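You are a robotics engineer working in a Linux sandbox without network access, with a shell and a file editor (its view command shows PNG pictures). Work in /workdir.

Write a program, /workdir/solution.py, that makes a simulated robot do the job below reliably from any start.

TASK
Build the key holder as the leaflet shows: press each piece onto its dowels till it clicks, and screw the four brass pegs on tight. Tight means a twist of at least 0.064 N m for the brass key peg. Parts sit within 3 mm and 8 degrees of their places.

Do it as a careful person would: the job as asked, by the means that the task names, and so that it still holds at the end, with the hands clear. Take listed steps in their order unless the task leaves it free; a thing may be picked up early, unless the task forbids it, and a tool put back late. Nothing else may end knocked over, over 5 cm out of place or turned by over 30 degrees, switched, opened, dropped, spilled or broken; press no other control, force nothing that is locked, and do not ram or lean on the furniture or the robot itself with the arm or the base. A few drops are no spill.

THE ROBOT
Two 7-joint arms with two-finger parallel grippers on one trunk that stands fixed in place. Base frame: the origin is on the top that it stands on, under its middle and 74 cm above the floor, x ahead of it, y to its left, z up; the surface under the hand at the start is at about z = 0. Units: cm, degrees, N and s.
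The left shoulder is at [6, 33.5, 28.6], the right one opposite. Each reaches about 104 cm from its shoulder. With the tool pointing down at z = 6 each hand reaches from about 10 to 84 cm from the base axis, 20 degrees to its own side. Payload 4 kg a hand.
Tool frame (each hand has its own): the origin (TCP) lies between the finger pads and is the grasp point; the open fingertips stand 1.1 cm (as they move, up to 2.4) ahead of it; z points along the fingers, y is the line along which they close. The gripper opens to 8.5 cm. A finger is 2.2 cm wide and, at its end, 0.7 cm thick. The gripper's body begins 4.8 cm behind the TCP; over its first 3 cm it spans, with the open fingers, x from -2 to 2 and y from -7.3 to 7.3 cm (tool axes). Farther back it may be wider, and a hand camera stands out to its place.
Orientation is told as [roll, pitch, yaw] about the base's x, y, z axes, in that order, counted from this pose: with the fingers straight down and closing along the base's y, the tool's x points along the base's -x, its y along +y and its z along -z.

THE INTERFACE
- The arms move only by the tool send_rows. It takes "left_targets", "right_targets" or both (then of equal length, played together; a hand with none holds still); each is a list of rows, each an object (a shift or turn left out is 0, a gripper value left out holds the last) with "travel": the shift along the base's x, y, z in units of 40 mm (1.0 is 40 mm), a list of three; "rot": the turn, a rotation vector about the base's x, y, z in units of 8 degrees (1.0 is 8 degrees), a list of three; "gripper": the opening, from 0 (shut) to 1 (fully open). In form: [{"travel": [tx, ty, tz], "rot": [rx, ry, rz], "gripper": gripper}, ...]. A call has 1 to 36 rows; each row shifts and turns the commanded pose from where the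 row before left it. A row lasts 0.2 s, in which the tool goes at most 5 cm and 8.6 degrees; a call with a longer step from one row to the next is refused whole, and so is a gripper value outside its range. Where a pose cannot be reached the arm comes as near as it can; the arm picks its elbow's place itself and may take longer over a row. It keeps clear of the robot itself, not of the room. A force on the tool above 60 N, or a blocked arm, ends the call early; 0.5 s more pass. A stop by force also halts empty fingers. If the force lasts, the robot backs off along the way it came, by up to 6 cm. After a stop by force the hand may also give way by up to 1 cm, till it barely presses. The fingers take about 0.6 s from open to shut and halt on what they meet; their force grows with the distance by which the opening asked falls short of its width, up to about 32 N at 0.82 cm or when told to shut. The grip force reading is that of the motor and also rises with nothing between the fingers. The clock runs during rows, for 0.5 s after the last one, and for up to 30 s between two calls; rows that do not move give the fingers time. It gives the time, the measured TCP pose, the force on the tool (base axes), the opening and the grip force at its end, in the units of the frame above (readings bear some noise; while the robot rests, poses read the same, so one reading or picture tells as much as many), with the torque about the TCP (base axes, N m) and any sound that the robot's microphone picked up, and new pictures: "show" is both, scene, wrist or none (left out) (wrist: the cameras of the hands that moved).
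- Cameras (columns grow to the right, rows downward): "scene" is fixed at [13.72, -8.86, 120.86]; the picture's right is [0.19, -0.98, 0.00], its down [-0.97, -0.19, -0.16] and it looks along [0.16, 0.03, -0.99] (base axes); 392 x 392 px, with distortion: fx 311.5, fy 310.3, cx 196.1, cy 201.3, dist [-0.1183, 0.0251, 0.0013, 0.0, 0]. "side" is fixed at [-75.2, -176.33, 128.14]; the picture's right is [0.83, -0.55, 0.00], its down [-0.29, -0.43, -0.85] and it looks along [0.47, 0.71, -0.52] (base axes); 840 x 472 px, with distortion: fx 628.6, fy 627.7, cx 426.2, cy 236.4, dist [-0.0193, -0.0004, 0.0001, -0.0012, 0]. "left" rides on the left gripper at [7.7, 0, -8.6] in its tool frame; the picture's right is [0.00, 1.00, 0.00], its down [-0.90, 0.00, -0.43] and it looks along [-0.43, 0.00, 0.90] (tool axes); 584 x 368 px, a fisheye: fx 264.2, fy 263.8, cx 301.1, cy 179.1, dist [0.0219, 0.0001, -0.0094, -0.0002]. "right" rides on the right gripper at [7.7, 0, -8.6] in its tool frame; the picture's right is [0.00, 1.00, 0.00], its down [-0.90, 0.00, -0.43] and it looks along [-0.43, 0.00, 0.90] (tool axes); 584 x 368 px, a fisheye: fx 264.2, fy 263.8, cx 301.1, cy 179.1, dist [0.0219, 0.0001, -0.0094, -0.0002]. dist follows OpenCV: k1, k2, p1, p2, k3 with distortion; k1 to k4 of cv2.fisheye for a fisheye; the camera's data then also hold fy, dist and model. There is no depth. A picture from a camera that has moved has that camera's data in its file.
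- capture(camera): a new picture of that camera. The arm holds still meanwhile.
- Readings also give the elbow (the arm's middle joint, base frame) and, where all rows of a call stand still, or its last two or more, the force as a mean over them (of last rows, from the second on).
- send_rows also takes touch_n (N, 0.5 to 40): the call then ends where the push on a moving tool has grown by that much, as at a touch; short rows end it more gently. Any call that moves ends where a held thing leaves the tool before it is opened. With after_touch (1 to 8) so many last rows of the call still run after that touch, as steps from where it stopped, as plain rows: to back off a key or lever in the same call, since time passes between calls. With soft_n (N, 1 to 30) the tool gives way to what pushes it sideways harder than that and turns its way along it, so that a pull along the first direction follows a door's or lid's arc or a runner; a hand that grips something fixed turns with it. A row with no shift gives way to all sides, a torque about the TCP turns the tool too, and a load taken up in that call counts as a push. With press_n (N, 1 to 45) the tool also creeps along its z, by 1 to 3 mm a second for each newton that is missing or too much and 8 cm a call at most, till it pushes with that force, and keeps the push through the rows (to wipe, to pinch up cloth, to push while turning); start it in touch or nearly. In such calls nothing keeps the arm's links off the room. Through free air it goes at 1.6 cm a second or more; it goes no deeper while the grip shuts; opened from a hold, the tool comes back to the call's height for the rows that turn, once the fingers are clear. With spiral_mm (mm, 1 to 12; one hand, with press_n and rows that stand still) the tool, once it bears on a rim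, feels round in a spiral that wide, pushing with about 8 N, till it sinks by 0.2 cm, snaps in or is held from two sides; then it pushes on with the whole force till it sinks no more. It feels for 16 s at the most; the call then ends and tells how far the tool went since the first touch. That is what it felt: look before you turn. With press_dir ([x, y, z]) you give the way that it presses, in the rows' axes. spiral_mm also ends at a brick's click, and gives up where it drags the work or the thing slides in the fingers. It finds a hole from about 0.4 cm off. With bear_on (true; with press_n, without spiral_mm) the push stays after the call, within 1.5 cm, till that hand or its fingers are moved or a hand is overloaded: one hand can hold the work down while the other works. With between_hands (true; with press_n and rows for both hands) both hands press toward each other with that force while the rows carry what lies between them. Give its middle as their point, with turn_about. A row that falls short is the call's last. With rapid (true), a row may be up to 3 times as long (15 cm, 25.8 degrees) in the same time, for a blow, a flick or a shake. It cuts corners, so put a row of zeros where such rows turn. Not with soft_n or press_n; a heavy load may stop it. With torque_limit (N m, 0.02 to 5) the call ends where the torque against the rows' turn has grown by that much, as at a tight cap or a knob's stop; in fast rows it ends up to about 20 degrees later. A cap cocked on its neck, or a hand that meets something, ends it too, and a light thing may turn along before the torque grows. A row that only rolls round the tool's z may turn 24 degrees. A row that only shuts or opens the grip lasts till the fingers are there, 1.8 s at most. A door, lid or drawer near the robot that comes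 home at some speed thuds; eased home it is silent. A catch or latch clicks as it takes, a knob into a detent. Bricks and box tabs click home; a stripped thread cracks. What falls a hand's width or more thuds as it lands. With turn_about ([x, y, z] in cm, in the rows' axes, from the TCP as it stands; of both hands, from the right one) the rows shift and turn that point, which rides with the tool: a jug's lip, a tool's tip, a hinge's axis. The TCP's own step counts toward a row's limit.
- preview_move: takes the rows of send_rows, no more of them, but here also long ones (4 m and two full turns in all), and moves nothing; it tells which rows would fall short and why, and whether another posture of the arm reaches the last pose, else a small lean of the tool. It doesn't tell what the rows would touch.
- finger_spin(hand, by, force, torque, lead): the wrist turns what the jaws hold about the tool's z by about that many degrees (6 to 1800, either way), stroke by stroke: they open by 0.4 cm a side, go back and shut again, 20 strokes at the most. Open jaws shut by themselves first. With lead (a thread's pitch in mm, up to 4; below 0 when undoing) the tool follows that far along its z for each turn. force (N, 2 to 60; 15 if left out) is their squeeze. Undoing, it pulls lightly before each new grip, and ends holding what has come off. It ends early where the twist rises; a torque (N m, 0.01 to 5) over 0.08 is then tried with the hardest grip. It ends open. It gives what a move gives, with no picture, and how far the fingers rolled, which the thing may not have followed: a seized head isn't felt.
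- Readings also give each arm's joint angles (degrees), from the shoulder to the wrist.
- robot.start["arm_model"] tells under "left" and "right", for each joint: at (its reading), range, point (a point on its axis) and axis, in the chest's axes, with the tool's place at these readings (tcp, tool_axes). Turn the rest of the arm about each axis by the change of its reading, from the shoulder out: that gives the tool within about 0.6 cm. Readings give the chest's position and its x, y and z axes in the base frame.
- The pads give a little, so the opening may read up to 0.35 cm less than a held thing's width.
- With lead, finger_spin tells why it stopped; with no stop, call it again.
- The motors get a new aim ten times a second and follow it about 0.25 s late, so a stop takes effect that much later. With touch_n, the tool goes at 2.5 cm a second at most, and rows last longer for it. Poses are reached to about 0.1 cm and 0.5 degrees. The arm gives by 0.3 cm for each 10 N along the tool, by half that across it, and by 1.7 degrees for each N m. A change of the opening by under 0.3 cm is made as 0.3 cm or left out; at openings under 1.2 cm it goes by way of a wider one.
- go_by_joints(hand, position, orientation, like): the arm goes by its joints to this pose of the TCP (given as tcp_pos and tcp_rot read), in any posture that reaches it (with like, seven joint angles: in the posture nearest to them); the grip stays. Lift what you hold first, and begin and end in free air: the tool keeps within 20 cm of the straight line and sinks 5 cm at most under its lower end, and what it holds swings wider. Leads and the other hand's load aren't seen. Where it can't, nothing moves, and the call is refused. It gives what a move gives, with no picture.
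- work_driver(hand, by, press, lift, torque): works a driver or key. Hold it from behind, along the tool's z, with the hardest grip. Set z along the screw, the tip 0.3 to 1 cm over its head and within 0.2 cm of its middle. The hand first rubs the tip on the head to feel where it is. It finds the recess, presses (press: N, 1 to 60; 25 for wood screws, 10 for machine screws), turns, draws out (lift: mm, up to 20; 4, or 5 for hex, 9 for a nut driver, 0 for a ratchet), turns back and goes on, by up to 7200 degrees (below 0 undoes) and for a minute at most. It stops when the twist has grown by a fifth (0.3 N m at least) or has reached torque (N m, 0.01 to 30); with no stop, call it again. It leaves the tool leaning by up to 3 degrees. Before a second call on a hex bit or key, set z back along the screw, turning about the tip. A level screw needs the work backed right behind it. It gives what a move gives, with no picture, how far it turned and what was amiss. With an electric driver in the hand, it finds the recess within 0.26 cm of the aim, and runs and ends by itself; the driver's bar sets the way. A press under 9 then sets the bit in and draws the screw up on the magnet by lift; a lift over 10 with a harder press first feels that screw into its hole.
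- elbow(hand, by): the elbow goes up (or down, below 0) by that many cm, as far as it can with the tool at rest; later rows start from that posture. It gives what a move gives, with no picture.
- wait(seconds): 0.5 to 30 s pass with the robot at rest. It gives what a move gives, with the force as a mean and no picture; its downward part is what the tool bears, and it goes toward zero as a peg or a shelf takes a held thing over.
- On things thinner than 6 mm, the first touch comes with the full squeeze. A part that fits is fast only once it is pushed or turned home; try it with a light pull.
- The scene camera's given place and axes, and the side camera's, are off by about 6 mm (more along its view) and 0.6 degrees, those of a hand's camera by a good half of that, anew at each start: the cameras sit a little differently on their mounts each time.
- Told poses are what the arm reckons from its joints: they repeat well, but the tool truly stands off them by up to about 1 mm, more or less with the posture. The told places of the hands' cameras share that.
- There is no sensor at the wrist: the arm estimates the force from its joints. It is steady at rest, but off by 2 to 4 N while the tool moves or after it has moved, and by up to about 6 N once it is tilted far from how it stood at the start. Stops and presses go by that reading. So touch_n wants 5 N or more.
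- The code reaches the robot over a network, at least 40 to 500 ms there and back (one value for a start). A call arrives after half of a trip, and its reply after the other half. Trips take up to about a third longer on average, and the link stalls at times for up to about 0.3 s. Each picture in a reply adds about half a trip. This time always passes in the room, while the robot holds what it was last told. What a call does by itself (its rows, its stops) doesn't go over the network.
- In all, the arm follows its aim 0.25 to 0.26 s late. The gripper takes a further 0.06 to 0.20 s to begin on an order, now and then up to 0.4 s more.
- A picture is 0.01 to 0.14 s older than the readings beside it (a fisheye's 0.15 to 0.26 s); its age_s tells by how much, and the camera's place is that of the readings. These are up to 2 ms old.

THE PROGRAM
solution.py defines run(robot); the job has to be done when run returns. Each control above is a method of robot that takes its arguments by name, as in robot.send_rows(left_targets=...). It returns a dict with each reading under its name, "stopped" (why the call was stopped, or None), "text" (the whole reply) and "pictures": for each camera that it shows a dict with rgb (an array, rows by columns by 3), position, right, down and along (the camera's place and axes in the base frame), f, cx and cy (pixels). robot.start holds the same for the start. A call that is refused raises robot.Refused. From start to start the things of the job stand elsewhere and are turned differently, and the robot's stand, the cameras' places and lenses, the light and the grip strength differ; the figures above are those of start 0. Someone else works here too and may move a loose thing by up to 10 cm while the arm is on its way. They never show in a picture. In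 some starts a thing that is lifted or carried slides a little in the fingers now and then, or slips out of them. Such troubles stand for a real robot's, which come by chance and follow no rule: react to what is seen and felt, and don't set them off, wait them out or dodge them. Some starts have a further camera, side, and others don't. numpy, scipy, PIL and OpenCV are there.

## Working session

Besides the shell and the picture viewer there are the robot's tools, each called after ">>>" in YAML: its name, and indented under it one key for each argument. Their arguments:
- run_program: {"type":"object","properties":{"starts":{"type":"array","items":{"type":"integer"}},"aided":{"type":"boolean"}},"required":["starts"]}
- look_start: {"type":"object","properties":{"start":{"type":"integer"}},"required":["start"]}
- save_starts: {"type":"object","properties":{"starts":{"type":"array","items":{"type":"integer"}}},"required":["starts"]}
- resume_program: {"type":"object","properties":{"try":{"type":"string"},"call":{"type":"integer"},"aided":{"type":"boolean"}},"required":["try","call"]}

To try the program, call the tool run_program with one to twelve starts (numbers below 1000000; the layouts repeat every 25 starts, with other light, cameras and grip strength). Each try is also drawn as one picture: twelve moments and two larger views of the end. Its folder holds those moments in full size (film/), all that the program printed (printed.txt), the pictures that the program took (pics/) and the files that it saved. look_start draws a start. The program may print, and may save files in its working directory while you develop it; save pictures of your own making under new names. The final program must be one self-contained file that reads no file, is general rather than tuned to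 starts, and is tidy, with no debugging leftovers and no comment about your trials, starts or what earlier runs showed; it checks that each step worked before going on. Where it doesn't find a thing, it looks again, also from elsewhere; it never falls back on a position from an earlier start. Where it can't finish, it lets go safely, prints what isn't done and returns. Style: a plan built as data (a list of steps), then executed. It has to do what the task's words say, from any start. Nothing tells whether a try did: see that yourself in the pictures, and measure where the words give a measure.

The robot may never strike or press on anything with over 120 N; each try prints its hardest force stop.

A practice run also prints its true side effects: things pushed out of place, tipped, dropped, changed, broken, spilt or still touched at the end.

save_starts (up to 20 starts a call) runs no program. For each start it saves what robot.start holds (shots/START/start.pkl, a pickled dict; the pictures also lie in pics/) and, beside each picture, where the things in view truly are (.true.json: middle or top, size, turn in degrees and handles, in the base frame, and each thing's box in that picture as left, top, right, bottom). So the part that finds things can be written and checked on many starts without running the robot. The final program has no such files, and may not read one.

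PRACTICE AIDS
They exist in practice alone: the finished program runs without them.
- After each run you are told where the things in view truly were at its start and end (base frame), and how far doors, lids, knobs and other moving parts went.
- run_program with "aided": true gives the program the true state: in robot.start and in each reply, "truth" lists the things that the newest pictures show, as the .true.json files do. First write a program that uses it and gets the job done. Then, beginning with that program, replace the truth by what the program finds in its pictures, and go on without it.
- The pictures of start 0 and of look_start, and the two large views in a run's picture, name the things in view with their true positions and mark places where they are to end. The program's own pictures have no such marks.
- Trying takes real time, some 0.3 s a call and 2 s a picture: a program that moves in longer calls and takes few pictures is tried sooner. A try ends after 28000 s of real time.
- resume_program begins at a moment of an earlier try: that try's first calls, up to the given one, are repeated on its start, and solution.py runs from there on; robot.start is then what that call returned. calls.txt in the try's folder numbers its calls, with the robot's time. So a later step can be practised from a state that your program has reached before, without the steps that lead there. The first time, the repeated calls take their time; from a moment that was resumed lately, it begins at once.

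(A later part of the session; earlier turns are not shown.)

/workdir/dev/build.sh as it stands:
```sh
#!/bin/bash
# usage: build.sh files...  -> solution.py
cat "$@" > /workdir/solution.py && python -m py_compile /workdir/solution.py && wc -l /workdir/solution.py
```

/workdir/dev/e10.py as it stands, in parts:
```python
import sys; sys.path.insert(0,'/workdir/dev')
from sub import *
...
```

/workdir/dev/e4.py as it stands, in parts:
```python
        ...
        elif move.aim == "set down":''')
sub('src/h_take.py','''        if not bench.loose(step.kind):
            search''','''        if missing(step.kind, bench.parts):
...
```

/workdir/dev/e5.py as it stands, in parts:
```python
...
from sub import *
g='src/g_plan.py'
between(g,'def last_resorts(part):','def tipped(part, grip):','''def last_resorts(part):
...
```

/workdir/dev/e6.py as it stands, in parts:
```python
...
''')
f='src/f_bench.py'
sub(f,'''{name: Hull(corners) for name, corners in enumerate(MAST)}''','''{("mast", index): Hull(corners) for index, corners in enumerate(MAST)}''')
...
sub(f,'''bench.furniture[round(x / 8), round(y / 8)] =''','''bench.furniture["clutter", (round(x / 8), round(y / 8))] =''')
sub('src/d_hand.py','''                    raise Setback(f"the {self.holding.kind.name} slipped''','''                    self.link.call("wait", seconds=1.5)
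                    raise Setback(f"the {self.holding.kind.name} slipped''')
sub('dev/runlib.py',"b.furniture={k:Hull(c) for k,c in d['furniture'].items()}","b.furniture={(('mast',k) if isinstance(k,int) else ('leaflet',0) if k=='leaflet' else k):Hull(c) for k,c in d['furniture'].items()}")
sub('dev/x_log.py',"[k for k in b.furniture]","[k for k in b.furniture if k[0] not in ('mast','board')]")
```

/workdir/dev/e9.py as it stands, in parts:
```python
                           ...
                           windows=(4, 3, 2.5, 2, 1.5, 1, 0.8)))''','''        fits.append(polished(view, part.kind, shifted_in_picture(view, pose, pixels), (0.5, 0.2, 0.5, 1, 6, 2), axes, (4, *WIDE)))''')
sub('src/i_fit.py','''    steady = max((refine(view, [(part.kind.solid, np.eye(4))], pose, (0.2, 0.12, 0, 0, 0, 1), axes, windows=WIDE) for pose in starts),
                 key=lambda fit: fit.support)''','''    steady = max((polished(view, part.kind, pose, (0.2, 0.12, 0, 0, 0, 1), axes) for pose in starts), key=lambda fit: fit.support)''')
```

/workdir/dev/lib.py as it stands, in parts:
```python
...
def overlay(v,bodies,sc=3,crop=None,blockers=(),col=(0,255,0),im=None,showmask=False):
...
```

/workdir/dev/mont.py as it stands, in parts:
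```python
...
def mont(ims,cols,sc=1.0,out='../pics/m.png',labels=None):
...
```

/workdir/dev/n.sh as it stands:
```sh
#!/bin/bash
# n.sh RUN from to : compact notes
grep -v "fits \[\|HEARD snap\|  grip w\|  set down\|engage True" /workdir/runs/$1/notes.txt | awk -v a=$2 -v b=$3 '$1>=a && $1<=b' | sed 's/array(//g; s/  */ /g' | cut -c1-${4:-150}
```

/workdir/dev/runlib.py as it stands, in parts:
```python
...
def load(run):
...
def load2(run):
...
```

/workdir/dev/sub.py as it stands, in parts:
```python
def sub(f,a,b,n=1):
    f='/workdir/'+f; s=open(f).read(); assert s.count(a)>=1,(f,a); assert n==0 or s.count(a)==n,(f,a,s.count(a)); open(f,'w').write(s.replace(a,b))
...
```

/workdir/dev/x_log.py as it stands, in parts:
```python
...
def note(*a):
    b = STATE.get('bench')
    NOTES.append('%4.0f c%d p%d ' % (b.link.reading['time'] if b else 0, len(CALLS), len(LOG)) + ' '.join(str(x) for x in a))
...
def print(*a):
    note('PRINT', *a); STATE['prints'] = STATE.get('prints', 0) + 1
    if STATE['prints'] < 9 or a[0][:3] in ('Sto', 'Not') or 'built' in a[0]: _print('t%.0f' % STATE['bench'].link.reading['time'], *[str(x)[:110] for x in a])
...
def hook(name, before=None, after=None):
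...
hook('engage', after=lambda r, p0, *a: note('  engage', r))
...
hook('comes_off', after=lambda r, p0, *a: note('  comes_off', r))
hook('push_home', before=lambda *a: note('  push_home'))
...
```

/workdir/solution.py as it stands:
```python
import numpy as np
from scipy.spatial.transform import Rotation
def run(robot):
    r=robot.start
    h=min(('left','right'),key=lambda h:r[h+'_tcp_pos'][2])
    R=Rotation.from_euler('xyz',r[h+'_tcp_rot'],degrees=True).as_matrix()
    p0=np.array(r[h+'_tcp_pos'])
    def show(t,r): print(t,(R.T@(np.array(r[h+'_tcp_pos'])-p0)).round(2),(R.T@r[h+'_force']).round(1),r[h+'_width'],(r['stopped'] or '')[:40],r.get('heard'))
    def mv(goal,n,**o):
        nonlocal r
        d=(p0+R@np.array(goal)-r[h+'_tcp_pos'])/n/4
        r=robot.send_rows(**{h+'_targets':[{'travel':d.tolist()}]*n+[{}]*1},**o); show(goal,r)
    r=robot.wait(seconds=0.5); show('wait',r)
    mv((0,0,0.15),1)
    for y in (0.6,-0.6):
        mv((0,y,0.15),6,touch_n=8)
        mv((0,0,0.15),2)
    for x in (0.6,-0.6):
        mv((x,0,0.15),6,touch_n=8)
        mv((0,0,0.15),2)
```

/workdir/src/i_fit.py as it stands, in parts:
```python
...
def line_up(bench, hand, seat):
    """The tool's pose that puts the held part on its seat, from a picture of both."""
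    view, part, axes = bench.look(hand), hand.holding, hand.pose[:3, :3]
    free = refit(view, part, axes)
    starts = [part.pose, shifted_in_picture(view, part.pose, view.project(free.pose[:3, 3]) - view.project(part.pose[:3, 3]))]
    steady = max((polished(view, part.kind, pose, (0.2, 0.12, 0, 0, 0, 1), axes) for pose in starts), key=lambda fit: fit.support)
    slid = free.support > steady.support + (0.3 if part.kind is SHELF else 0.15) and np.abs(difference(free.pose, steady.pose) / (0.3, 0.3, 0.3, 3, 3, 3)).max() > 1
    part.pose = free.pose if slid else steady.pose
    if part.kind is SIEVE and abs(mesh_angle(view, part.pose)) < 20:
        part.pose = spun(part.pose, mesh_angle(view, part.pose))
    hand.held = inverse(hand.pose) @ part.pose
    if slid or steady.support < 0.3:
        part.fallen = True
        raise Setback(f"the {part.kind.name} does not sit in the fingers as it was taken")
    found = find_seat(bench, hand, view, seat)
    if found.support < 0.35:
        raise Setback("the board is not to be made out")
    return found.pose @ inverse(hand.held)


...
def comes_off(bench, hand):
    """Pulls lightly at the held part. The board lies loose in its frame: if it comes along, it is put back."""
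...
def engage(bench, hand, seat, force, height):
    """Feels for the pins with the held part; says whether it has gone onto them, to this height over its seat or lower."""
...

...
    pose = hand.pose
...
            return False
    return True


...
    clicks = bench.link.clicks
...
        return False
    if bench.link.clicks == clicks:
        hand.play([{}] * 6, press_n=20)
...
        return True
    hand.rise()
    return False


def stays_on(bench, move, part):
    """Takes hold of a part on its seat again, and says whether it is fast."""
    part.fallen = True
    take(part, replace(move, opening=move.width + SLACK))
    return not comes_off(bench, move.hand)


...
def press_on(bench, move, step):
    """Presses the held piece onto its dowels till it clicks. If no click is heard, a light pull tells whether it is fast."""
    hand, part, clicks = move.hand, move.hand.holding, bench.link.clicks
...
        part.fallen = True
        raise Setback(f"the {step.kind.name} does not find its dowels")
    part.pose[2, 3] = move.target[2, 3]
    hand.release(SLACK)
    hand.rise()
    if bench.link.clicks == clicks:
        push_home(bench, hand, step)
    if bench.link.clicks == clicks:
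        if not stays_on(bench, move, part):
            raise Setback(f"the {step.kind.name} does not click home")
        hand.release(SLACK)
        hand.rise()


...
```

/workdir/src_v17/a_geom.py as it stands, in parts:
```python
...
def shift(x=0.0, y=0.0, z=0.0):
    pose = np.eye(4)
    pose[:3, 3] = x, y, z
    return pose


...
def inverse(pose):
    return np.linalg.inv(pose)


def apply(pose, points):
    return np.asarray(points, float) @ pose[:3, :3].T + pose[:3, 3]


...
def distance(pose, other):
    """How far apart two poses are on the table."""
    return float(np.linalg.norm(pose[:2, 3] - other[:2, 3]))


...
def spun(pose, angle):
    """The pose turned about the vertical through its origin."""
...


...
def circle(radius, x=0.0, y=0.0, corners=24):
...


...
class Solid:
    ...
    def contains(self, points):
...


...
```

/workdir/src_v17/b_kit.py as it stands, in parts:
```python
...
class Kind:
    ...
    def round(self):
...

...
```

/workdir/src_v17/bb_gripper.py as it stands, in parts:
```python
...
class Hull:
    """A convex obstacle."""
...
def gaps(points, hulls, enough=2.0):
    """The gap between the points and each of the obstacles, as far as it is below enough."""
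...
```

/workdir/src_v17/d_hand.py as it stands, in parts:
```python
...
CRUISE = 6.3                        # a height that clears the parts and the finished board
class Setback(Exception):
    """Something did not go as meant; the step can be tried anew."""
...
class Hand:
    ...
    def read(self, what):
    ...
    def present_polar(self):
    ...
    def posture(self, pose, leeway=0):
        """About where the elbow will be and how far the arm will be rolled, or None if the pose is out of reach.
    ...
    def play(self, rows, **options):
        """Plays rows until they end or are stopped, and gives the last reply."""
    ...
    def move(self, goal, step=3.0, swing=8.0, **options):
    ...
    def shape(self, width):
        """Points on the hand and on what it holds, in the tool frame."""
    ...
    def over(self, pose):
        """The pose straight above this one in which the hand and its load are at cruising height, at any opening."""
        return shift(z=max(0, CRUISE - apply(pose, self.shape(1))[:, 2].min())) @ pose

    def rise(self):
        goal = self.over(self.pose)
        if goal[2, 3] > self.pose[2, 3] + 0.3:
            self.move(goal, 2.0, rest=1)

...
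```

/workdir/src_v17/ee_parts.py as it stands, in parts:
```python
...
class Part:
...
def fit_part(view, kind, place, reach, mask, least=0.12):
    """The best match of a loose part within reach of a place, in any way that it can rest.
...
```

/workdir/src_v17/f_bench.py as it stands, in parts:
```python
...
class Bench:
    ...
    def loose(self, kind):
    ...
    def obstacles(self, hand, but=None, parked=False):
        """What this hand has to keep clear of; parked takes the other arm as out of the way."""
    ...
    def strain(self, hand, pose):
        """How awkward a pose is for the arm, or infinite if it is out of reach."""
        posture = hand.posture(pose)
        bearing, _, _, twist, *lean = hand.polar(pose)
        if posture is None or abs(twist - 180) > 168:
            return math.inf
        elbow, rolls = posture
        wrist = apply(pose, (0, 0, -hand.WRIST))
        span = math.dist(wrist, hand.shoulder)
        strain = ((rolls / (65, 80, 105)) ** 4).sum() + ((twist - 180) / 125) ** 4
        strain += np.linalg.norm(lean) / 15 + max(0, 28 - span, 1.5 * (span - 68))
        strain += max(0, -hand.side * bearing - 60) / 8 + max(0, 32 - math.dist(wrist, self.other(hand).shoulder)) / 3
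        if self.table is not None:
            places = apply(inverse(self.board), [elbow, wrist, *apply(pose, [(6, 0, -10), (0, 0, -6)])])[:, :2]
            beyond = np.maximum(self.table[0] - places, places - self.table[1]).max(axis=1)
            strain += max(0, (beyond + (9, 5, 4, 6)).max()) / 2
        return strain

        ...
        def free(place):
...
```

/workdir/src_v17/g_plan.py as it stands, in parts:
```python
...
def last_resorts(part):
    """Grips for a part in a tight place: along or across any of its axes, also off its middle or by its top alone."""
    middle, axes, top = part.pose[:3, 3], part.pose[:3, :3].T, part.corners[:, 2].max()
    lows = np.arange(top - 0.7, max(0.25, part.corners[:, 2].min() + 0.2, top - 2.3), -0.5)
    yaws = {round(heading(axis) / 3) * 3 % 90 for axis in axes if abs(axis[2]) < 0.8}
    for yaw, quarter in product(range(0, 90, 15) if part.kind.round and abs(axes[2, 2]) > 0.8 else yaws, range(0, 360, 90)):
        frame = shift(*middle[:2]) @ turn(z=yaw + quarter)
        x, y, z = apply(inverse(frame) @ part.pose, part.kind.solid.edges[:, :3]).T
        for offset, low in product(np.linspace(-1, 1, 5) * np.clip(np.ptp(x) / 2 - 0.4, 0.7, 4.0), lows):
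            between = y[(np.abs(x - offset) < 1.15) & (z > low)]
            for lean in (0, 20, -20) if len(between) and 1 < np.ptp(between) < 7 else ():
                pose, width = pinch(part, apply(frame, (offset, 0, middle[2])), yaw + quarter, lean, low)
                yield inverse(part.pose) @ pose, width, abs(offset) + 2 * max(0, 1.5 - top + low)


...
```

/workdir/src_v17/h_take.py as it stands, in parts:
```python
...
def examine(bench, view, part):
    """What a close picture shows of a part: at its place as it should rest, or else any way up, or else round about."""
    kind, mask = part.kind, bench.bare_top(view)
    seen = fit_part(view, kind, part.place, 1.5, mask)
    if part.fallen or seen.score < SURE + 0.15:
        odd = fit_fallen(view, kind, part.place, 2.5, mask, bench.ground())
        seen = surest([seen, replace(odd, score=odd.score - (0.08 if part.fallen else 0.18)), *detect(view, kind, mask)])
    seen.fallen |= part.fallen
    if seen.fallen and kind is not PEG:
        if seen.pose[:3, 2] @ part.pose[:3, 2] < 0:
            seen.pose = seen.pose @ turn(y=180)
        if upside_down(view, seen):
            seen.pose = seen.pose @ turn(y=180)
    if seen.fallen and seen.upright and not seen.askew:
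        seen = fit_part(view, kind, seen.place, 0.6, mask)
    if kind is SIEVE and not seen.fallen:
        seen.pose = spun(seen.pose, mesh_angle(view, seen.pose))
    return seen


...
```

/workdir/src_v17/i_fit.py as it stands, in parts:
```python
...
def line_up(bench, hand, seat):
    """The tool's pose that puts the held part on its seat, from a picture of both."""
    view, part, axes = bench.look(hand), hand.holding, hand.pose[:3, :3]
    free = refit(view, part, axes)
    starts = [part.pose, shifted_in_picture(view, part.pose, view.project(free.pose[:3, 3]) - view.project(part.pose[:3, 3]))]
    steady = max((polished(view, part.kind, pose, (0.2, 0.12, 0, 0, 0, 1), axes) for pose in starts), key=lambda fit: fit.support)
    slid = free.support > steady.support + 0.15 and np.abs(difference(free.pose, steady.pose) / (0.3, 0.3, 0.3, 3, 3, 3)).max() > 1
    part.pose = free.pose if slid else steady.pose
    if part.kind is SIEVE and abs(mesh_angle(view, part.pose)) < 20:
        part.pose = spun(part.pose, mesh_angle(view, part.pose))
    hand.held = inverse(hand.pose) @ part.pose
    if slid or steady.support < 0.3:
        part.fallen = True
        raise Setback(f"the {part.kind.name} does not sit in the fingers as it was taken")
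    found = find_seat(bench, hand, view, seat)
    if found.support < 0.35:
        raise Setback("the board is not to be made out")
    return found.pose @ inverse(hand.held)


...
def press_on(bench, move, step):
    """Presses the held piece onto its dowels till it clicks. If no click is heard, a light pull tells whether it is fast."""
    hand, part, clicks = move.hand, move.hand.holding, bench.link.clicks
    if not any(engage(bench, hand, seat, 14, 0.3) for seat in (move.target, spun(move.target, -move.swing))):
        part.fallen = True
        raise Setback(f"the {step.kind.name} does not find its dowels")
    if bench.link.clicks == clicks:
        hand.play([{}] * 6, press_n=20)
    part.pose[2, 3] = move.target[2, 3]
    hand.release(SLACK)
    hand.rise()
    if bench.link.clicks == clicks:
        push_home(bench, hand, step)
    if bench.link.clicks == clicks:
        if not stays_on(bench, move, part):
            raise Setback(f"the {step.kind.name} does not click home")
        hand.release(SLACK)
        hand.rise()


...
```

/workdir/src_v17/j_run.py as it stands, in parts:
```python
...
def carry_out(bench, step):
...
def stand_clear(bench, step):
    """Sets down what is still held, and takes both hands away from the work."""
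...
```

```bash
cd /workdir; cat > dev/e11.py <<'E'
import sys; sys.path.insert(0,'/workdir/dev')
from sub import *
f='src/i_fit.py'
sub(f,'''def stays_on(bench, move, part):''','''def caught(hand):
    """Takes the push off the held part, and feels whether it is held from all sides, as it is on its dowels."""
    pose = hand.pose
    hand.move(shift(z=0.5) @ pose)
    for x, y in circle(0.6, corners=4):
        hand.move(pose @ shift(x, y), 0.1, touch_n=8, rest=1)
        if distance(hand.pose, pose) > 0.3:
            return False
    return True


def goes_on(bench, hand, seat):
    """Presses the held piece down as hard as the grip allows; says whether it is on its dowels."""
    clicks = bench.link.clicks
    if not engage(bench, hand, seat, 14, 0.3):
        return False
    if bench.link.clicks == clicks:
        hand.play([{}] * 6, press_n=20)
    if bench.link.clicks > clicks or caught(hand) or not comes_off(bench, hand):
        return True
    hand.rise()
    return False


def stays_on(bench, move, part):''')
sub(f,'''    if not any(engage(bench, hand, seat, 14, 0.3) for seat in (move.target, spun(move.target, -move.swing))):
        part.fallen = True
        raise Setback(f"the {step.kind.name} does not find its dowels")
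    if bench.link.clicks == clicks:
        hand.play([{}] * 6, press_n=20)
''','''    if not any(goes_on(bench, hand, seat) for seat in (move.target, spun(move.target, -move.swing))):
        part.fallen = True
        raise Setback(f"the {step.kind.name} does not find its dowels")
''')
sub(f,'''    slid = free.support > steady.support + 0.15 and np.abs(''','''    slid = free.support > steady.support + (0.3 if part.kind is SHELF else 0.15) and np.abs(''')
sub('dev/x_log.py',"hook('comes_off'","hook('caught', after=lambda r, p0, *a: note('  caught', r))\nhook('comes_off'")
E
python dev/e11.py; dev/n.sh 020_start20 1570 2100 130 | uniq -c -f3 | head -40
```

```text
      1 1643 c712 p88 found 0.49 [24.25 8.29 5.89] 109
      1 1668 c716 p89 holes False
      1 1668 c716 p89 sight ledge ('0.65', [-0.07, -0.52, -2.15]), 'FALLEN tilt 116')
      1 1676 c719 p90 holes False
      1 1676 c719 p90 sight ledge ('0.78', [-0.49, -0.52, -1.3 ]), 'FALLEN tilt 112')
      1 1676 c719 p90 PRINT Trying again, as no hand can get at the ledge.
      1 1676 c719 p90 search ledge
      1 1698 c727 p92 found 0.47 [23.83 7.34 2.63] 109
      1 1698 c727 p92 PRINT Trying again, as no hand can get at the ledge.
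      1 1698 c727 p92 search ledge
      1 1786 c765 p102 found 0.58 [23.32 2.48 4.32] 0
      1 1818 c768 p103 holes False
      1 1818 c768 p103 sight ledge ('0.67', [ 0.81, 1.98, -3.62]), 'FALLEN tilt 90')
      1 1818 c768 p103 PRINT Trying again, as no hand can get at the ledge.
      1 1818 c768 p103 search ledge
      1 1905 c806 p113 found 0.51 [24.66 9.53 3.72] 0
      1 1931 c810 p114 holes False
      1 1931 c810 p114 sight ledge ('0.51', [-0.84, -0.69, -3.02]), 'FALLEN tilt 90')
      1 1931 c810 p114 PRINT Trying again, as no hand can get at the ledge.
      1 1931 c810 p114 search ledge
      1 2040 c855 p126 found 0.56 [23.47 1.81 2.87] 0
      1 2077 c860 p127 holes False
      1 2077 c860 p127 PRINT The ledge is not where it was.
      1 2077 c860 p127 sight ledge ('0.64', [ 0.65, 3.86, -2.17]), 'FALLEN tilt 90')
      1 2077 c860 p127 PRINT Trying again, as no hand can get at the ledge.
      1 2077 c860 p127 search ledge
```

```bash
cd /workdir; grep -n "finds no free way" runs/020_start20/notes.txt | head -3; N=$(grep -n "finds no free way" runs/020_start20/notes.txt | head -1 | cut -d: -f1); sed -n "$((N-8)),$((N+2))p" runs/020_start20/notes.txt | cut -c1-140; grep -c "finds no free" runs/020_start20/notes.txt; grep "finds no free" runs/020_start20/notes.txt | awk '{print $3, $8, $9}' | uniq -c | head -20; tail -4 runs/020_start20/notes.txt | cut -c1-200; cat dev/t71.py
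```

```text
259:2633 c1065 p180 PRINT Looking from elsewhere: the left hand finds no free way.
302:3330 c1320 p247 PRINT Looking from elsewhere: the right hand finds no free way.
303:3330 c1320 p247 PRINT Looking from elsewhere: the right hand finds no free way.
2427 c981 p158   sight ledge ('0.55', array([-0.07,  1.04, -2.47]), 'FALLEN tilt 90')
2427 c981 p158 PRINT Trying again, as no hand can get at the ledge.
2427 c981 p158 search ledge
2513 c1021 p168   found 0.49 [37.54  8.43  4.42] 109
2546 c1024 p169   holes False
2546 c1024 p169 PRINT The ledge is not where it was.
2546 c1024 p169   sight ledge None
2546 c1024 p169 search ledge
2633 c1065 p180 PRINT Looking from elsewhere: the left hand finds no free way.
2659 c1081 p184   found 0.63 [27.13  7.78  5.27] 144
2676 c1084 p185   holes True
502
      1 p180 the left
      3 p247 the right
     53 p249 the left
     12 p251 the left
      3 p255 the right
     53 p257 the left
     11 p259 the left
     10 p265 the left
     20 p269 the left
     10 p273 the left
     10 p277 the left
     64 p280 the left
      4 p284 the left
     11 p286 the left
     65 p289 the left
      6 p293 the left
     10 p297 the left
     14 p301 the left
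     62 p304 the left
      2 p308 the left
4746 c2025 p322 PRINT Trying again, as no hand can get at the ledge.
4746 c2025 p322 PRINT Stopping, as the ledge could not be fitted.
4752 c2027 p322 PRINT Not done: ledge, shelf, water jar, cheese.
4752 c2028 p323 CHECK ['ledge [-1.73  1.4  -0.3 ] -0', 'shelf [17.17 32.9  -1.8 ] -50', 'water jar [  8.47 -45.4   -1.2 ] -95', 'cheese [ 17.97 -38.7   -1.2 ] 0']
# parts fallen on the board at random: is there a move?
from runlib import *
import time
def one(seed):
    rng=np.random.default_rng(seed)
    run=['019_start12','019_start13','019_start6','018_start10'][seed%4]
    b,L,view=load2(run); view(len(L)-1)
    for h in b.hands: h.holding=None
    k=rng.integers(0,16); step=PLAN[k]; kind=step.kind
    b.parts=[Part(s.kind,b.board@s.seat,1.0,s) for s in PLAN[:k]]
    fitted=[Hull(p.corners) for p in b.parts]
    for _ in range(300):
        att=[np.eye(4),turn(y=180),turn(y=90),turn(x=90)][rng.choice(4,p=[.4,.15,.25,.2]) if kind is not PEG else 2]
        if kind in BARS or kind is DOOR or kind is PESTLE: att=[np.eye(4),turn(x=90) if kind in BARS else turn(y=90)][rng.integers(2)]
        p=Part(kind,b.board@step.seat@shift(*rng.normal(0,3,2),0)@turn(z=rng.uniform(0,360) if kind not in LONG else rng.normal(0,15))@att).settled
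        p.pose=shift(z=1.22)@p.pose
        pts=apply(p.pose,kind.surface)
        if not BOARD.contains(apply(inverse(b.board),p.pose[:3,3]*(1,1,0)+(0,0,.5))): continue
        if clearance(pts,fitted)>0.02:
            if clearance(pts,b.pins)<0: p.pose=shift(z=0.8)@p.pose
            break
    else: return None
    p.fallen=True; b.parts.append(p)
    t=time.time(); m=next(Planner(b,p,step).moves(),None)
    return kind.name,(m.aim if m else 'NONE'),round(time.time()-t,1),np.round(apply(inverse(b.board),p.pose[:3,3]),1).tolist(),round(angle_between(p.pose[:3,2],UP)),seed,m and round(m.cost,1)
if __name__=='__main__':
    from multiprocessing import Pool
    from collections import Counter
    cv2.setNumThreads(1)
    with Pool(2) as P: R=[r for r in P.map(one,range(int(sys.argv[1]),int(sys.argv[2])),1) if r]
    print(Counter(r[1] for r in R),np.percentile([r[2] for r in R],[50,90,100]))
    for r in R:
        if r[1]=='NONE': print(r)
    print([ (r[0],r[2],r[-1]) for r in R if r[1]=='put away'])
```

```bash
cd /workdir/dev; cat > t78.py <<'E'
from runlib import *
b,L,view=load2('020_start20')
for i in (247,248,249,256,279):
    v=view(i); h=b.hands[0]
    pts=apply(h.pose,h.shape(8.5)); H=b.obstacles(h); g=gaps(pts,H)
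    print(i,L[i][2]['camera'],'L',h.pose[:3,3].round(1),h.present_polar().round(0),h.read('joint angles'),'posture',h.posture(h.pose,10) is not None,'min gap',g.min().round(2),g.argmin(),len(H),'R',b.hands[1].pose[:3,3].round(1))
    print('   over',h.posture(h.over(h.pose),10) is not None,[ (p.kind.name,p.pose[:3,3].round(1)) for p in b.parts if not p.step])
E
OMP_NUM_THREADS=1 python t78.py; cd ..; dev/n.sh 020_start20 3150 3400 130 | uniq -c -f3 | head -20
cat > dev/t79.py <<'E'
from runlib import *
b,L,view=load2('020_start20'); ims=[];lab=[]
for i in (77,88,89,102):
    v=view(i); ims.append(overlay(v,[],sc=1.2)); lab.append(i)
mont(ims,2,1.0,labels=lab)
E
cd dev; python t79.py
```

```text
247 right L [-22.   20.5  16.1] [-156.   31.   16.  240.    0.   -0.] [113.7, 19.8, -52.6, 122.8, 21.9, 46.8, -83.8] posture True min gap 2.0 0 46 R [21.  23.  23.9]
   over True [('shelf', array([51.9, 46.3,  0.7])), ('water jar', array([ 45.9, -34.6,   1. ])), ('cheese', array([ 54.9, -22.9,   0.9]))]
248 right L [-22.   20.4  16.1] [-156.   31.   16.  240.    0.   -0.] [113.7, 19.8, -52.6, 122.8, 21.9, 46.8, -83.8] posture True min gap 2.0 0 46 R [18.4 13.3 24. ]
   over True [('shelf', array([51.9, 46.3,  0.7])), ('water jar', array([ 45.9, -34.6,   1. ])), ('cheese', array([ 54.9, -22.9,   0.9]))]
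249 right L [-22.   20.5  16.1] [-156.   31.   16.  240.    0.   -0.] [113.7, 19.8, -52.6, 122.8, 21.9, 46.7, -83.8] posture True min gap 2.0 0 46 R [ 39.  -14.   23.9]
   over True [('shelf', array([51.9, 46.3,  0.7])), ('water jar', array([ 45.9, -34.6,   1. ])), ('cheese', array([ 54.9, -22.9,   0.9]))]
256 right L [-21.9  20.5  15.9] [-156.   31.   16.  240.   -0.    0.] [113.4, 20.3, -52.6, 122.7, 21.7, 47.0, -83.4] posture True min gap 2.0 0 46 R [18.5 13.3 24. ]
   over True [('shelf', array([51.9, 46.3,  0.7])), ('water jar', array([ 45.9, -34.6,   1. ])), ('cheese', array([ 54.9, -22.9,   0.9]))]
279 right L [-21.9  20.5  15.9] [-156.   31.   16.  240.   -0.    0.] [113.5, 20.3, -52.5, 122.7, 21.6, 47.0, -83.3] posture True min gap 2.0 0 46 R [ 44. -33.  24.]
   over True [('shelf', array([51.9, 46.3,  0.7])), ('water jar', array([ 45.9, -34.6,   1. ])), ('cheese', array([ 54.9, -22.9,   0.9]))]
      1 3186 c1272 p235 holes False
      1 3186 c1272 p235 PRINT The ledge is not where it was.
      1 3186 c1272 p235 sight ledge None
      1 3186 c1272 p235 search ledge
      1 3205 c1280 p237 found 0.48 [40.8 6.07 4.38] 0
      1 3216 c1283 p238 holes False
      1 3216 c1283 p238 PRINT The ledge is not where it was.
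      1 3216 c1283 p238 sight ledge None
      1 3216 c1283 p238 search ledge
      1 3285 c1312 p245 found 0.60 [-7.36 27.02 2.31] 39
      1 3325 c1317 p246 holes False
      1 3325 c1317 p246 PRINT The ledge is not where it was.
      1 3325 c1317 p246 sight ledge None
      1 3325 c1317 p246 search ledge
      3 3330 c1320 p247 PRINT Looking from elsewhere: the right hand finds no free way.
     47 3357 c1328 p249 PRINT Looking from elsewhere: the left hand finds no free way.
      1 3381 c1331 p249 PREVIEW left hand would fall short: row 4, 5, 6, 7, 8, 9, 10, 11 (row 4: the arm would meet the robot's body; shor
      1 3381 c1332 p249 PREVIEW left hand would fall short: row 3, 4, 5, 6, 7, 8, 9, 10, 11 (row 3: the arm would meet the robot's body; s
      1 3381 c1333 p249 PREVIEW left hand would fall short: row 3, 4, 5, 6, 7, 8, 9, 10, 11, 12, 13 (row 3: the arm would meet the robot's
      6 3381 c1333 p249 PRINT Looking from elsewhere: the left hand finds no free way.
```

View /workdir/pics/m.png

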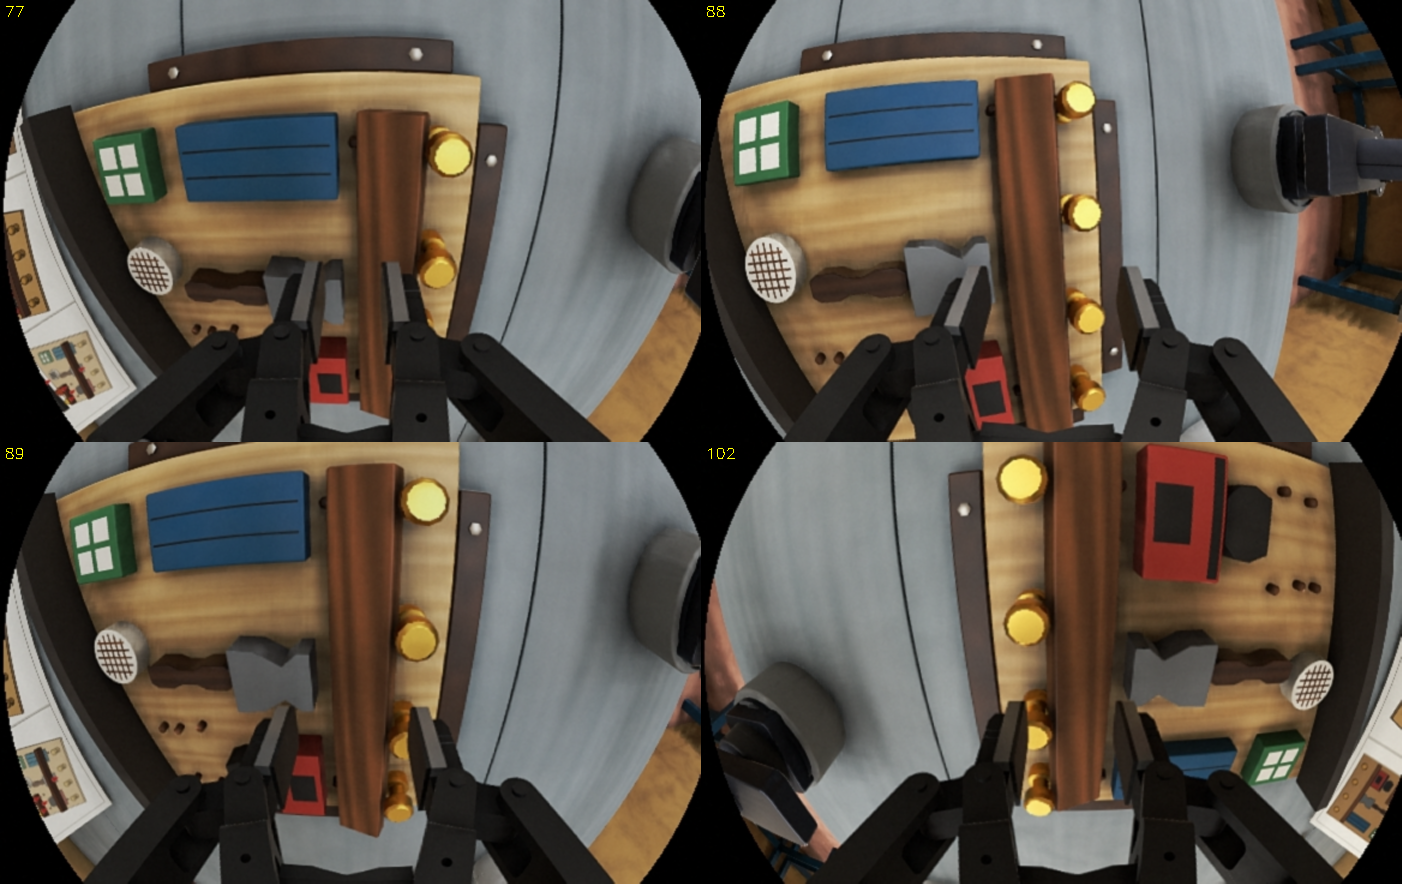

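```bash
cd /workdir; cat dev/e_drop.py | head -40; cat > dev/e12.py <<'E'
import sys; sys.path.insert(0,'/workdir/dev')
from sub import *
sub('src/f_bench.py','if posture is None or abs(twist - 180) > 168:','if posture is None or abs(twist - 180) > 168 or abs(bearing) > 115:')
sub('src/g_plan.py','''        for offset, low in product(np.linspace(-1, 1, 5) * np.clip(np.ptp(x) / 2 - 0.4, 0.7, 4.0), lows):
''','''        reach = max(0.7, np.ptp(x) / 2 - 0.4)
        for offset, low in product(np.linspace(-reach, reach, max(5, 2 * round(reach / 0.8) + 1)), lows):
''')
sub('src/d_hand.py','''        """The pose straight above this one in which the hand and its load are at cruising height, at any opening."""
        return shift(z=max(0, CRUISE - apply(pose, self.shape(1))[:, 2].min())) @ pose
''','''        """The pose straight above this one in which the hand and its load are at cruising height, at any opening.

        A load that is held far from its middle sags.
        """
        sag = 0.04 * max(0, self.held[0, 3] ** 2 - 20) if self.holding else 0
        return shift(z=max(0, CRUISE + sag - apply(pose, self.shape(1))[:, 2].min())) @ pose
''')
sub('src/h_take.py','''    seen = fit_part(view, kind, part.place, 1.5, mask)
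''','''    seen = fit_part(view, kind, part.place, 1.5, mask)
    if BOARD.contains(apply(inverse(bench.board), seen.pose[:3, 3] * (1, 1, 0) + UP)):
        seen.score = 0.0
''')
E
python dev/e12.py; grep -n "seen.upright and not" -A2 src/h_take.py
```

```text
def _truth_of(reply, kind, near):
    c = [t for t in reply.get('truth') or [] if t['name'].split()[-1] == kind.name.split()[-1]]
    return min(c, key=lambda t: math.dist(t['centre'][:2], near[:2])) if c else None
def run(robot):
    bench = Bench(robot)
    try:
        get_bearings(bench); survey(bench)
        rng = np.random.default_rng(int(abs(robot.start['left_tcp_pos'][0]) * 100))
        steps = [s for s in PLAN if s.kind not in (PEG, ROOF, LEDGE)]
        for n, step in enumerate(steps):
            try:
                bench.shunned.clear()
                part, move = approach(bench, step); take(part, move); hand = move.hand; hand.rise()
                pl = Planner(bench, part, step)
                onboard = rng.random() < 0.35
                spots = [apply(bench.board, (rng.uniform(-10, 10), rng.uniform(-3, 14), 0))[:2] for _ in range(6)] if onboard else [s for _, s in pl.spots[:10]]
                lean = rng.choice([0, 40, 62]) if onboard else rng.choice([62, 62, 75])
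                poses = [hand.over(shift(*s, 0) @ turn(z=yaw) @ DOWN @ turn(y=lean), 4.5 if onboard else 3.0) for s in spots for yaw in range(0, 360, 30)]
                for pose in islice(bench.easiest(hand, poses, 1.0), 5):
                    with suppress(NoWay):
                        bench.go(hand, pose); break
                else: note('no way'); put_away(bench, hand, step); continue
                at = part.pose[:3, 3].copy(); hand.holding = None
                d = pose[:3, 2] * (1, 1, 0) * 0.5
                hand.play([{'gripper': 1.0, 'travel': (d * 0.3).tolist(), 'rot': (pose[:3, 1] * 0.5).tolist()}, {'travel': [0, 0, 0.1]}, {}, {}])
                hand.move(shift(z=6) @ hand.pose)
                bench.parts.remove(part)
                TAG[0] = 'far ' + step.kind.name
                v = bench.look_from(hand, bench.above(hand, at + (*rng.uniform(-6, 6, 2), 0), 22, (90, 180, 270)))
                t = _truth_of(LOG[-1][2], step.kind, at); note('dropped', step.kind.name, 'board' if onboard else '', lean, t and (t['centre'], t.get('tilt')), 'from', at)
                if t:
                    TAG[0] = 'near ' + step.kind.name
                    bench.look_from(hand, bench.above(hand, np.array(t['centre']), 9, (rng.uniform(80, 160), rng.uniform(200, 280))))
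                    bench.look_from(hand, [shift(*t['centre'][:2], 9) @ turn(z=yaw) @ DOWN @ turn(y=-22) for yaw in range(0, 360, 45)])
                    bench.furniture['f%d' % n] = Hull(drum(step.kind.solid.size.max() / 2, 0, 3, *t['centre'][:2]))
                TAG[0] = ''
            except Setback as e:
                print(e); recover(bench, step)
46:    if seen.fallen and seen.upright and not seen.askew:
47-        seen = fit_part(view, kind, seen.place, 0.6, mask)
48-    if kind is SIEVE and not seen.fallen:
```

```bash
cd /workdir; cat > dev/x_resume.py <<'E'


def _resumed(robot):
    d = '/workdir/runs/' + RESUME[0]
    L = pickle.load(open(d + '/log.pkl', 'rb')); B = pickle.load(open(d + '/bench.pkl', 'rb'))
    st = [l for l in L if l[2]['call'] <= RESUME[1] and l[2]['state']][-1][2]['state']; del L
    start = pickle.load(open('/workdir/shots/%d/start.pkl' % (int(RESUME[0].split('start')[1]) % 25), 'rb'))
    now = robot.wait(seconds=0.5); robot.start = {**start, **now}
    b = Bench(robot); b.board, b.table = B['board'], B['table']
    b.furniture = {k: Hull(c) for k, c in B['furniture'].items()}; b.walls = [Hull(c) for c in B['walls']]
    K = {s.kind.name: s.kind for s in PLAN}
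    b.parts = [Part(K[n], P, 1.0, PLAN[k] if k is not None else None) for n, P, k in st['parts']]
    for h, m, bb, (_, hi, held) in zip(b.hands, B['mounts'], B['boards'], st['hands']):
        h.mount, h.board = m, bb
        if hi is not None and h.width < 8 and RESUME[2]: h.holding, h.held = b.parts[hi], held
    left = [s for s in PLAN if not any(p.step is s for p in b.parts)]
    for p in b.loose(left[0].kind): p.fallen = True
    try:
        for step in list(left)[:RESUME[3]]:
            carry_out(b, step); left.remove(step)
    except (Impasse, Setback) as reason:
        print(f"Stopping, as {reason}.")
    stand_clear(b, PLAN[0]); print('Not done', len(left))
_run = _resumed
E
cat > dev/resume.sh <<'E'
#!/bin/bash
# resume.sh RUN CALL holding steps
cd /workdir; echo "RESUME = ('$1', $2, ${3:-0}, ${4:-16})" > /tmp/r.py; dev/build.sh src/[a-y]*.py dev/x_log.py /tmp/r.py dev/x_resume.py
E
chmod +x dev/resume.sh; dev/resume.sh 020_start20 672 0 1; sed -n 668,673p runs/020_start20/calls.txt
```

```text
2338 /workdir/solution.py
668 1561.5 s send_rows
669 1562.7 s send_rows
670 1567.0 s preview_move
671 1568.6 s send_rows
672 1568.7 s capture
673 1571.8 s preview_move
```

>>> resume_program:
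  try: "020_start20"
  call: 671
  aided: true

```text
start 20: the program ran to its end; ended at 5151 s after 1328 calls; force stops 0; side effects: none; picture: runs/023_start20/film.png
truly, at the start (base frame, cm): miniature ledge middle [26.4, 24.1, 1.6], turned -5.0 degrees; miniature roof middle [35.5, -14.0, 2.0], turned -14.0 degrees; miniature shelf middle [51.9, 46.1, 0.7], turned 40.0 degrees; miniature stove middle [35.3, 36.6, 1.1], turned 37.0 degrees; miniature pot middle [25.2, 40.5, 1.0], turned 72.0 degrees; miniature mortar middle [25.6, 30.6, 1.1], turned -158.0 degrees; miniature pestle middle [39.3, 29.8, 0.9], turned 73.0 degrees; miniature door middle [39.0, 46.9, 0.8], turned 164.0 degrees; miniature window middle [58.7, -28.7, 0.8], turned 4.0 degrees; miniature water jar middle [45.9, -34.6, 1.0], turned 175.0 degrees; miniature cheese middle [54.8, -22.9, 0.9], turned -172.0 degrees; miniature sieve middle [24.0, -46.2, 0.8], turned 128.0 degrees; brass key peg middle [29.6, -34.4, 1.0], turned 40.0 degrees; brass key peg middle [40.0, -30.5, 1.0], turned 61.0 degrees; brass key peg middle [40.0, -25.0, 1.0], turned 17.0 degrees; brass key peg middle [34.2, -27.3, 1.0], turned 23.0 degrees
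truly, at the end (base frame, cm): miniature ledge middle [25.5, 6.2, 3.3], turned 90.0 degrees; miniature roof middle [42.3, 6.1, 3.7], turned 90.0 degrees; miniature shelf middle [51.9, 46.1, 0.7], turned 40.0 degrees; miniature stove middle [28.2, 14.0, 3.0], turned -90.0 degrees; miniature pot middle [31.5, 14.0, 2.9], turned -90.0 degrees; miniature mortar middle [28.5, 6.0, 2.8], turned -90.0 degrees; miniature pestle middle [33.7, 6.0, 2.6], turned 90.0 degrees; miniature door middle [30.4, -2.2, 2.2], turned 90.0 degrees; miniature window middle [39.0, -2.2, 2.2], turned 90.0 degrees; miniature water jar middle [45.9, -34.6, 1.0], turned 175.0 degrees; miniature cheese middle [54.8, -22.9, 0.9], turned -172.0 degrees; miniature sieve middle [39.3, 4.8, 2.4], turned -179.0 degrees; brass key peg middle [21.2, -2.8, 3.0], turned -140.0 degrees; brass key peg middle [21.3, 3.2, 3.3], turned -118.0 degrees; brass key peg middle [21.3, 9.2, 3.5], turned -124.0 degrees; brass key peg middle [21.3, 15.2, 3.7], turned -122.0 degrees
t1575 The ledge is not where it was.
t1615 The ledge is not where it was.
t1621 The ledge is not where it was.
t1665 Trying again, as the ledge is not to be made out.
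t1773 The ledge is not where it was.
t1773 Trying again, as the ledge is not to be made out.
t1886 Trying again, as the ledge slipped out of the fingers.
t2010 Trying again, as the ledge is not to be made out.
t5151 Not done 3
CHECK ['window [-0.13  0.19  0.2 ] -0', 'door [-0.13  0.2   0.2 ] -0', 'brass peg [-0.03  0.2   0.8 ] 0', 'brass peg [-0.03  0.2   0.6 ] 0']
```

```bash
cd /workdir; dev/n.sh 023_start20 0 9999 120 | grep -v "holes False" | uniq -c -f3 | cut -c7- | awk 'NR<=75'; wc -l runs/023_start20/notes.txt
```

```text
1 1575 c3 p1 PRINT The ledge is not where it was.
1 1575 c3 p1 sight ledge None
1 1575 c3 p1 search ledge
1 1592 c11 p3 found 0.77 [23.96 7.59 2.8 ] 97
1 1609 c16 p4 sight ledge ('0.48', [-0.42, -0.52, 0.82]), 'FALLEN tilt 94')
1 1615 c19 p5 PRINT The ledge is not where it was.
1 1615 c19 p5 sight ledge ('0.49', [-0.12, -3.06, 1.12]), 'FALLEN tilt 112')
1 1621 c22 p6 PRINT The ledge is not where it was.
1 1621 c22 p6 sight ledge ('0.55', [ 0.67, 3.2 , -1.74]), 'FALLEN tilt 87')
1 1628 c25 p7 sight ledge ('0.73', [-0.39, 0.11, -0.81]), 'FALLEN tilt 111')
1 1638 c28 p8 holes True
1 1638 c28 p8 sight ledge ('0.41', [0.06, 0.83, 1.45]), 'FALLEN tilt 69')
1 1651 c33 p9 sight ledge ('0.85', [-0.07, -0.8 , -1.35]), 'FALLEN tilt 67')
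1 1665 c38 p10 sight ledge ('0.45', [0.08, 0.5 , 1.48]), 'FALLEN tilt 69')
1 1665 c38 p10 PRINT Trying again, as the ledge is not to be made out.
1 1678 c43 p11 sight ledge ('0.85', [-0.07, -0.49, -1.49]), 'FALLEN tilt 68')
1 1692 c48 p12 sight ledge ('0.45', [0.06, 0.39, 1.05]), 'FALLEN tilt 69')
1 1705 c53 p13 sight ledge ('0.86', [-0.04, -0.37, -1. ]), 'FALLEN tilt 67')
1 1718 c58 p14 sight ledge ('0.45', [-0. , 0.33, 0.86]), 'FALLEN tilt 68')
1 1732 c63 p15 sight ledge ('0.84', [-0.03, -0.35, -0.93]), 'FALLEN tilt 67')
1 1746 c68 p16 sight ledge ('0.43', [0.08, 0.49, 1.24]), 'FALLEN tilt 69')
1 1759 c73 p17 sight ledge ('0.87', [-0.06, -0.49, -1.23]), 'FALLEN tilt 67')
1 1773 c78 p18 PRINT The ledge is not where it was.
1 1773 c78 p18 sight ledge None
1 1773 c78 p18 PRINT Trying again, as the ledge is not to be made out.
1 1773 c78 p18 search ledge
1 1804 c91 p21 found 0.52 [23.76 7.14 2.34] 69
1 1816 c94 p22 sight ledge ('0.41', [0.02, 0.73, 1.53]), 'FALLEN tilt 69')
1 1830 c99 p23 sight ledge ('0.87', [-0.06, -0.48, -1.55]), 'FALLEN tilt 67')
1 1844 c104 p24 sight ledge ('0.46', [0.06, 0.35, 1.19]), 'FALLEN tilt 68')
1 1856 c109 p25 sight ledge ('0.87', [-0.12, -0.35, -1.22]), 'FALLEN tilt 67')
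1 1870 c114 p26 sight ledge ('0.49', [-0.03, 0.24, 0.09]), 'FALLEN tilt 68')
1 1870 c114 p26 take ledge put away left at [23.64 7.63 2.38] r23 t130 l20 w3.50 c11.2
1 1886 c120 p26 PRINT Trying again, as the ledge slipped out of the fingers.
1 1886 c120 p26 search ledge
1 1901 c128 p28 found 0.47 [23.93 7.38 2.95] 78
1 1919 c133 p29 sight ledge ('0.52', [-0.67, -0.87, 0.3 ]), 'FALLEN tilt 6')
1 1927 c136 p30 sight ledge ('0.44', [-0.11, 1.28, 1.28]), 'FALLEN tilt 0')
1 1943 c141 p31 sight ledge ('0.75', [ 0.6 , -0.32, -1.83]), 'FALLEN tilt 90')
1 1958 c146 p32 holes True
1 1958 c146 p32 sight ledge ('0.47', [ 0.22, -0.91, -0.02]), 'FALLEN tilt 6')
1 1969 c149 p33 sight ledge ('0.42', [-1.21, 0.68, 3.31]), 'FALLEN tilt 89')
1 1982 c154 p34 sight ledge ('0.58', [ 1.09, -0.23, -2.87]), 'FALLEN tilt 72')
1 1995 c159 p35 sight ledge ('0.73', [-0.44, 0.28, -0.86]), 'FALLEN tilt 69')
1 2010 c164 p36 sight ledge ('0.47', [0.35, 0.28, 0.7 ]), 'FALLEN tilt 90')
1 2010 c164 p36 PRINT Trying again, as the ledge is not to be made out.
1 2026 c169 p37 holes True
1 2026 c169 p37 sight ledge ('0.45', [-0.62, -0.67, 3.61]), 'FALLEN tilt 2')
1 2026 c169 p37 take ledge set down left at [23.14 6.9 6.55] r35 t152 l2 w1.40 -> [41.52 29.01 1.6 ] t187 c0.5
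1 2036 c173 p37 PRINT Trying again, as the fingers did not get the ledge as meant.
1 2041 c176 p38 sight ledge ('0.73', [ 0.47, 0.43, -3.63]), 'FALLEN tilt 89')
1 2041 c176 p38 take ledge put away left at [23.61 7.33 2.92] r32 t146 l0 w3.20 c1.4
1 2055 c180 p38 PRINT Trying again, as the fingers did not get the ledge as meant.
1 2070 c186 p39 holes True
1 2070 c186 p39 sight ledge ('0.71', [-0.17, 0.82, 4.05]), 'FALLEN tilt 21')
1 2070 c186 p39 take ledge set down right at [23.44 8.14 6.97] r45 t157 l3 w1.40 -> [ 26.54 -16. 1.6 ] t219 c4.8
1 2082 c191 p39 PRINT Trying again, as the fingers did not get the ledge as meant.
1 2095 c196 p40 PRINT The ledge is not where it was.
1 2095 c196 p40 sight ledge ('0.67', [-0.18, -3.42, -2.5 ]), 'FALLEN tilt 10')
1 2095 c196 p40 take ledge set down left at [23.26 4.73 4.48] r36 t149 l15 w1.40 -> [41.52 29.01 1.6 ] t213 c4.0
1 2106 c200 p40 PRINT Trying again, as the fingers did not get the ledge as meant.
1 2112 c204 p41 sight ledge ('0.51', [ 0.66, 2.65, -2.09]), 'FALLEN tilt 67')
1 2130 c209 p42 sight ledge ('0.66', [-0.04, 0.02, 0.27]), 'FALLEN tilt 72')
1 2140 c212 p43 sight ledge ('0.64', [-0.04, 0.08, -0.12]), 'FALLEN tilt 69')
1 2149 c215 p44 sight ledge ('0.48', [-0.56, 1.39, 1.19]), 'FALLEN tilt 7')
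1 2158 c218 p45 sight ledge ('0.67', [ 0.57, -1.43, -0.77]), 'FALLEN tilt 90')
1 2166 c221 p46 sight ledge ('0.50', [0.15, 2.19, 1.63]), 'FALLEN tilt 109')
1 2178 c226 p47 sight ledge ('0.85', [-0.35, -2.31, -2.2 ]), 'FALLEN tilt 112')
1 2195 c231 p48 sight ledge ('0.71', [ 0.22, 0.04, -0.03]), 'FALLEN tilt 110')
1 2195 c231 p48 PRINT Trying again, as the ledge is not to be made out.
1 2206 c234 p49 sight ledge ('0.49', [ 0.2 , -0.21, 2.04]), 'FALLEN tilt 110')
1 2212 c237 p50 sight ledge ('0.67', [ 0.48, 0.21, -0.25]), 'FALLEN tilt 90')
1 2226 c242 p51 PRINT The ledge is not where it was.
1 2226 c242 p51 sight ledge ('0.42', [-1.2 , -3.01, 0.65]), 'FALLEN tilt 15')
1 2236 c245 p52 PRINT The ledge is not where it was.
455 runs/023_start20/notes.txt
```

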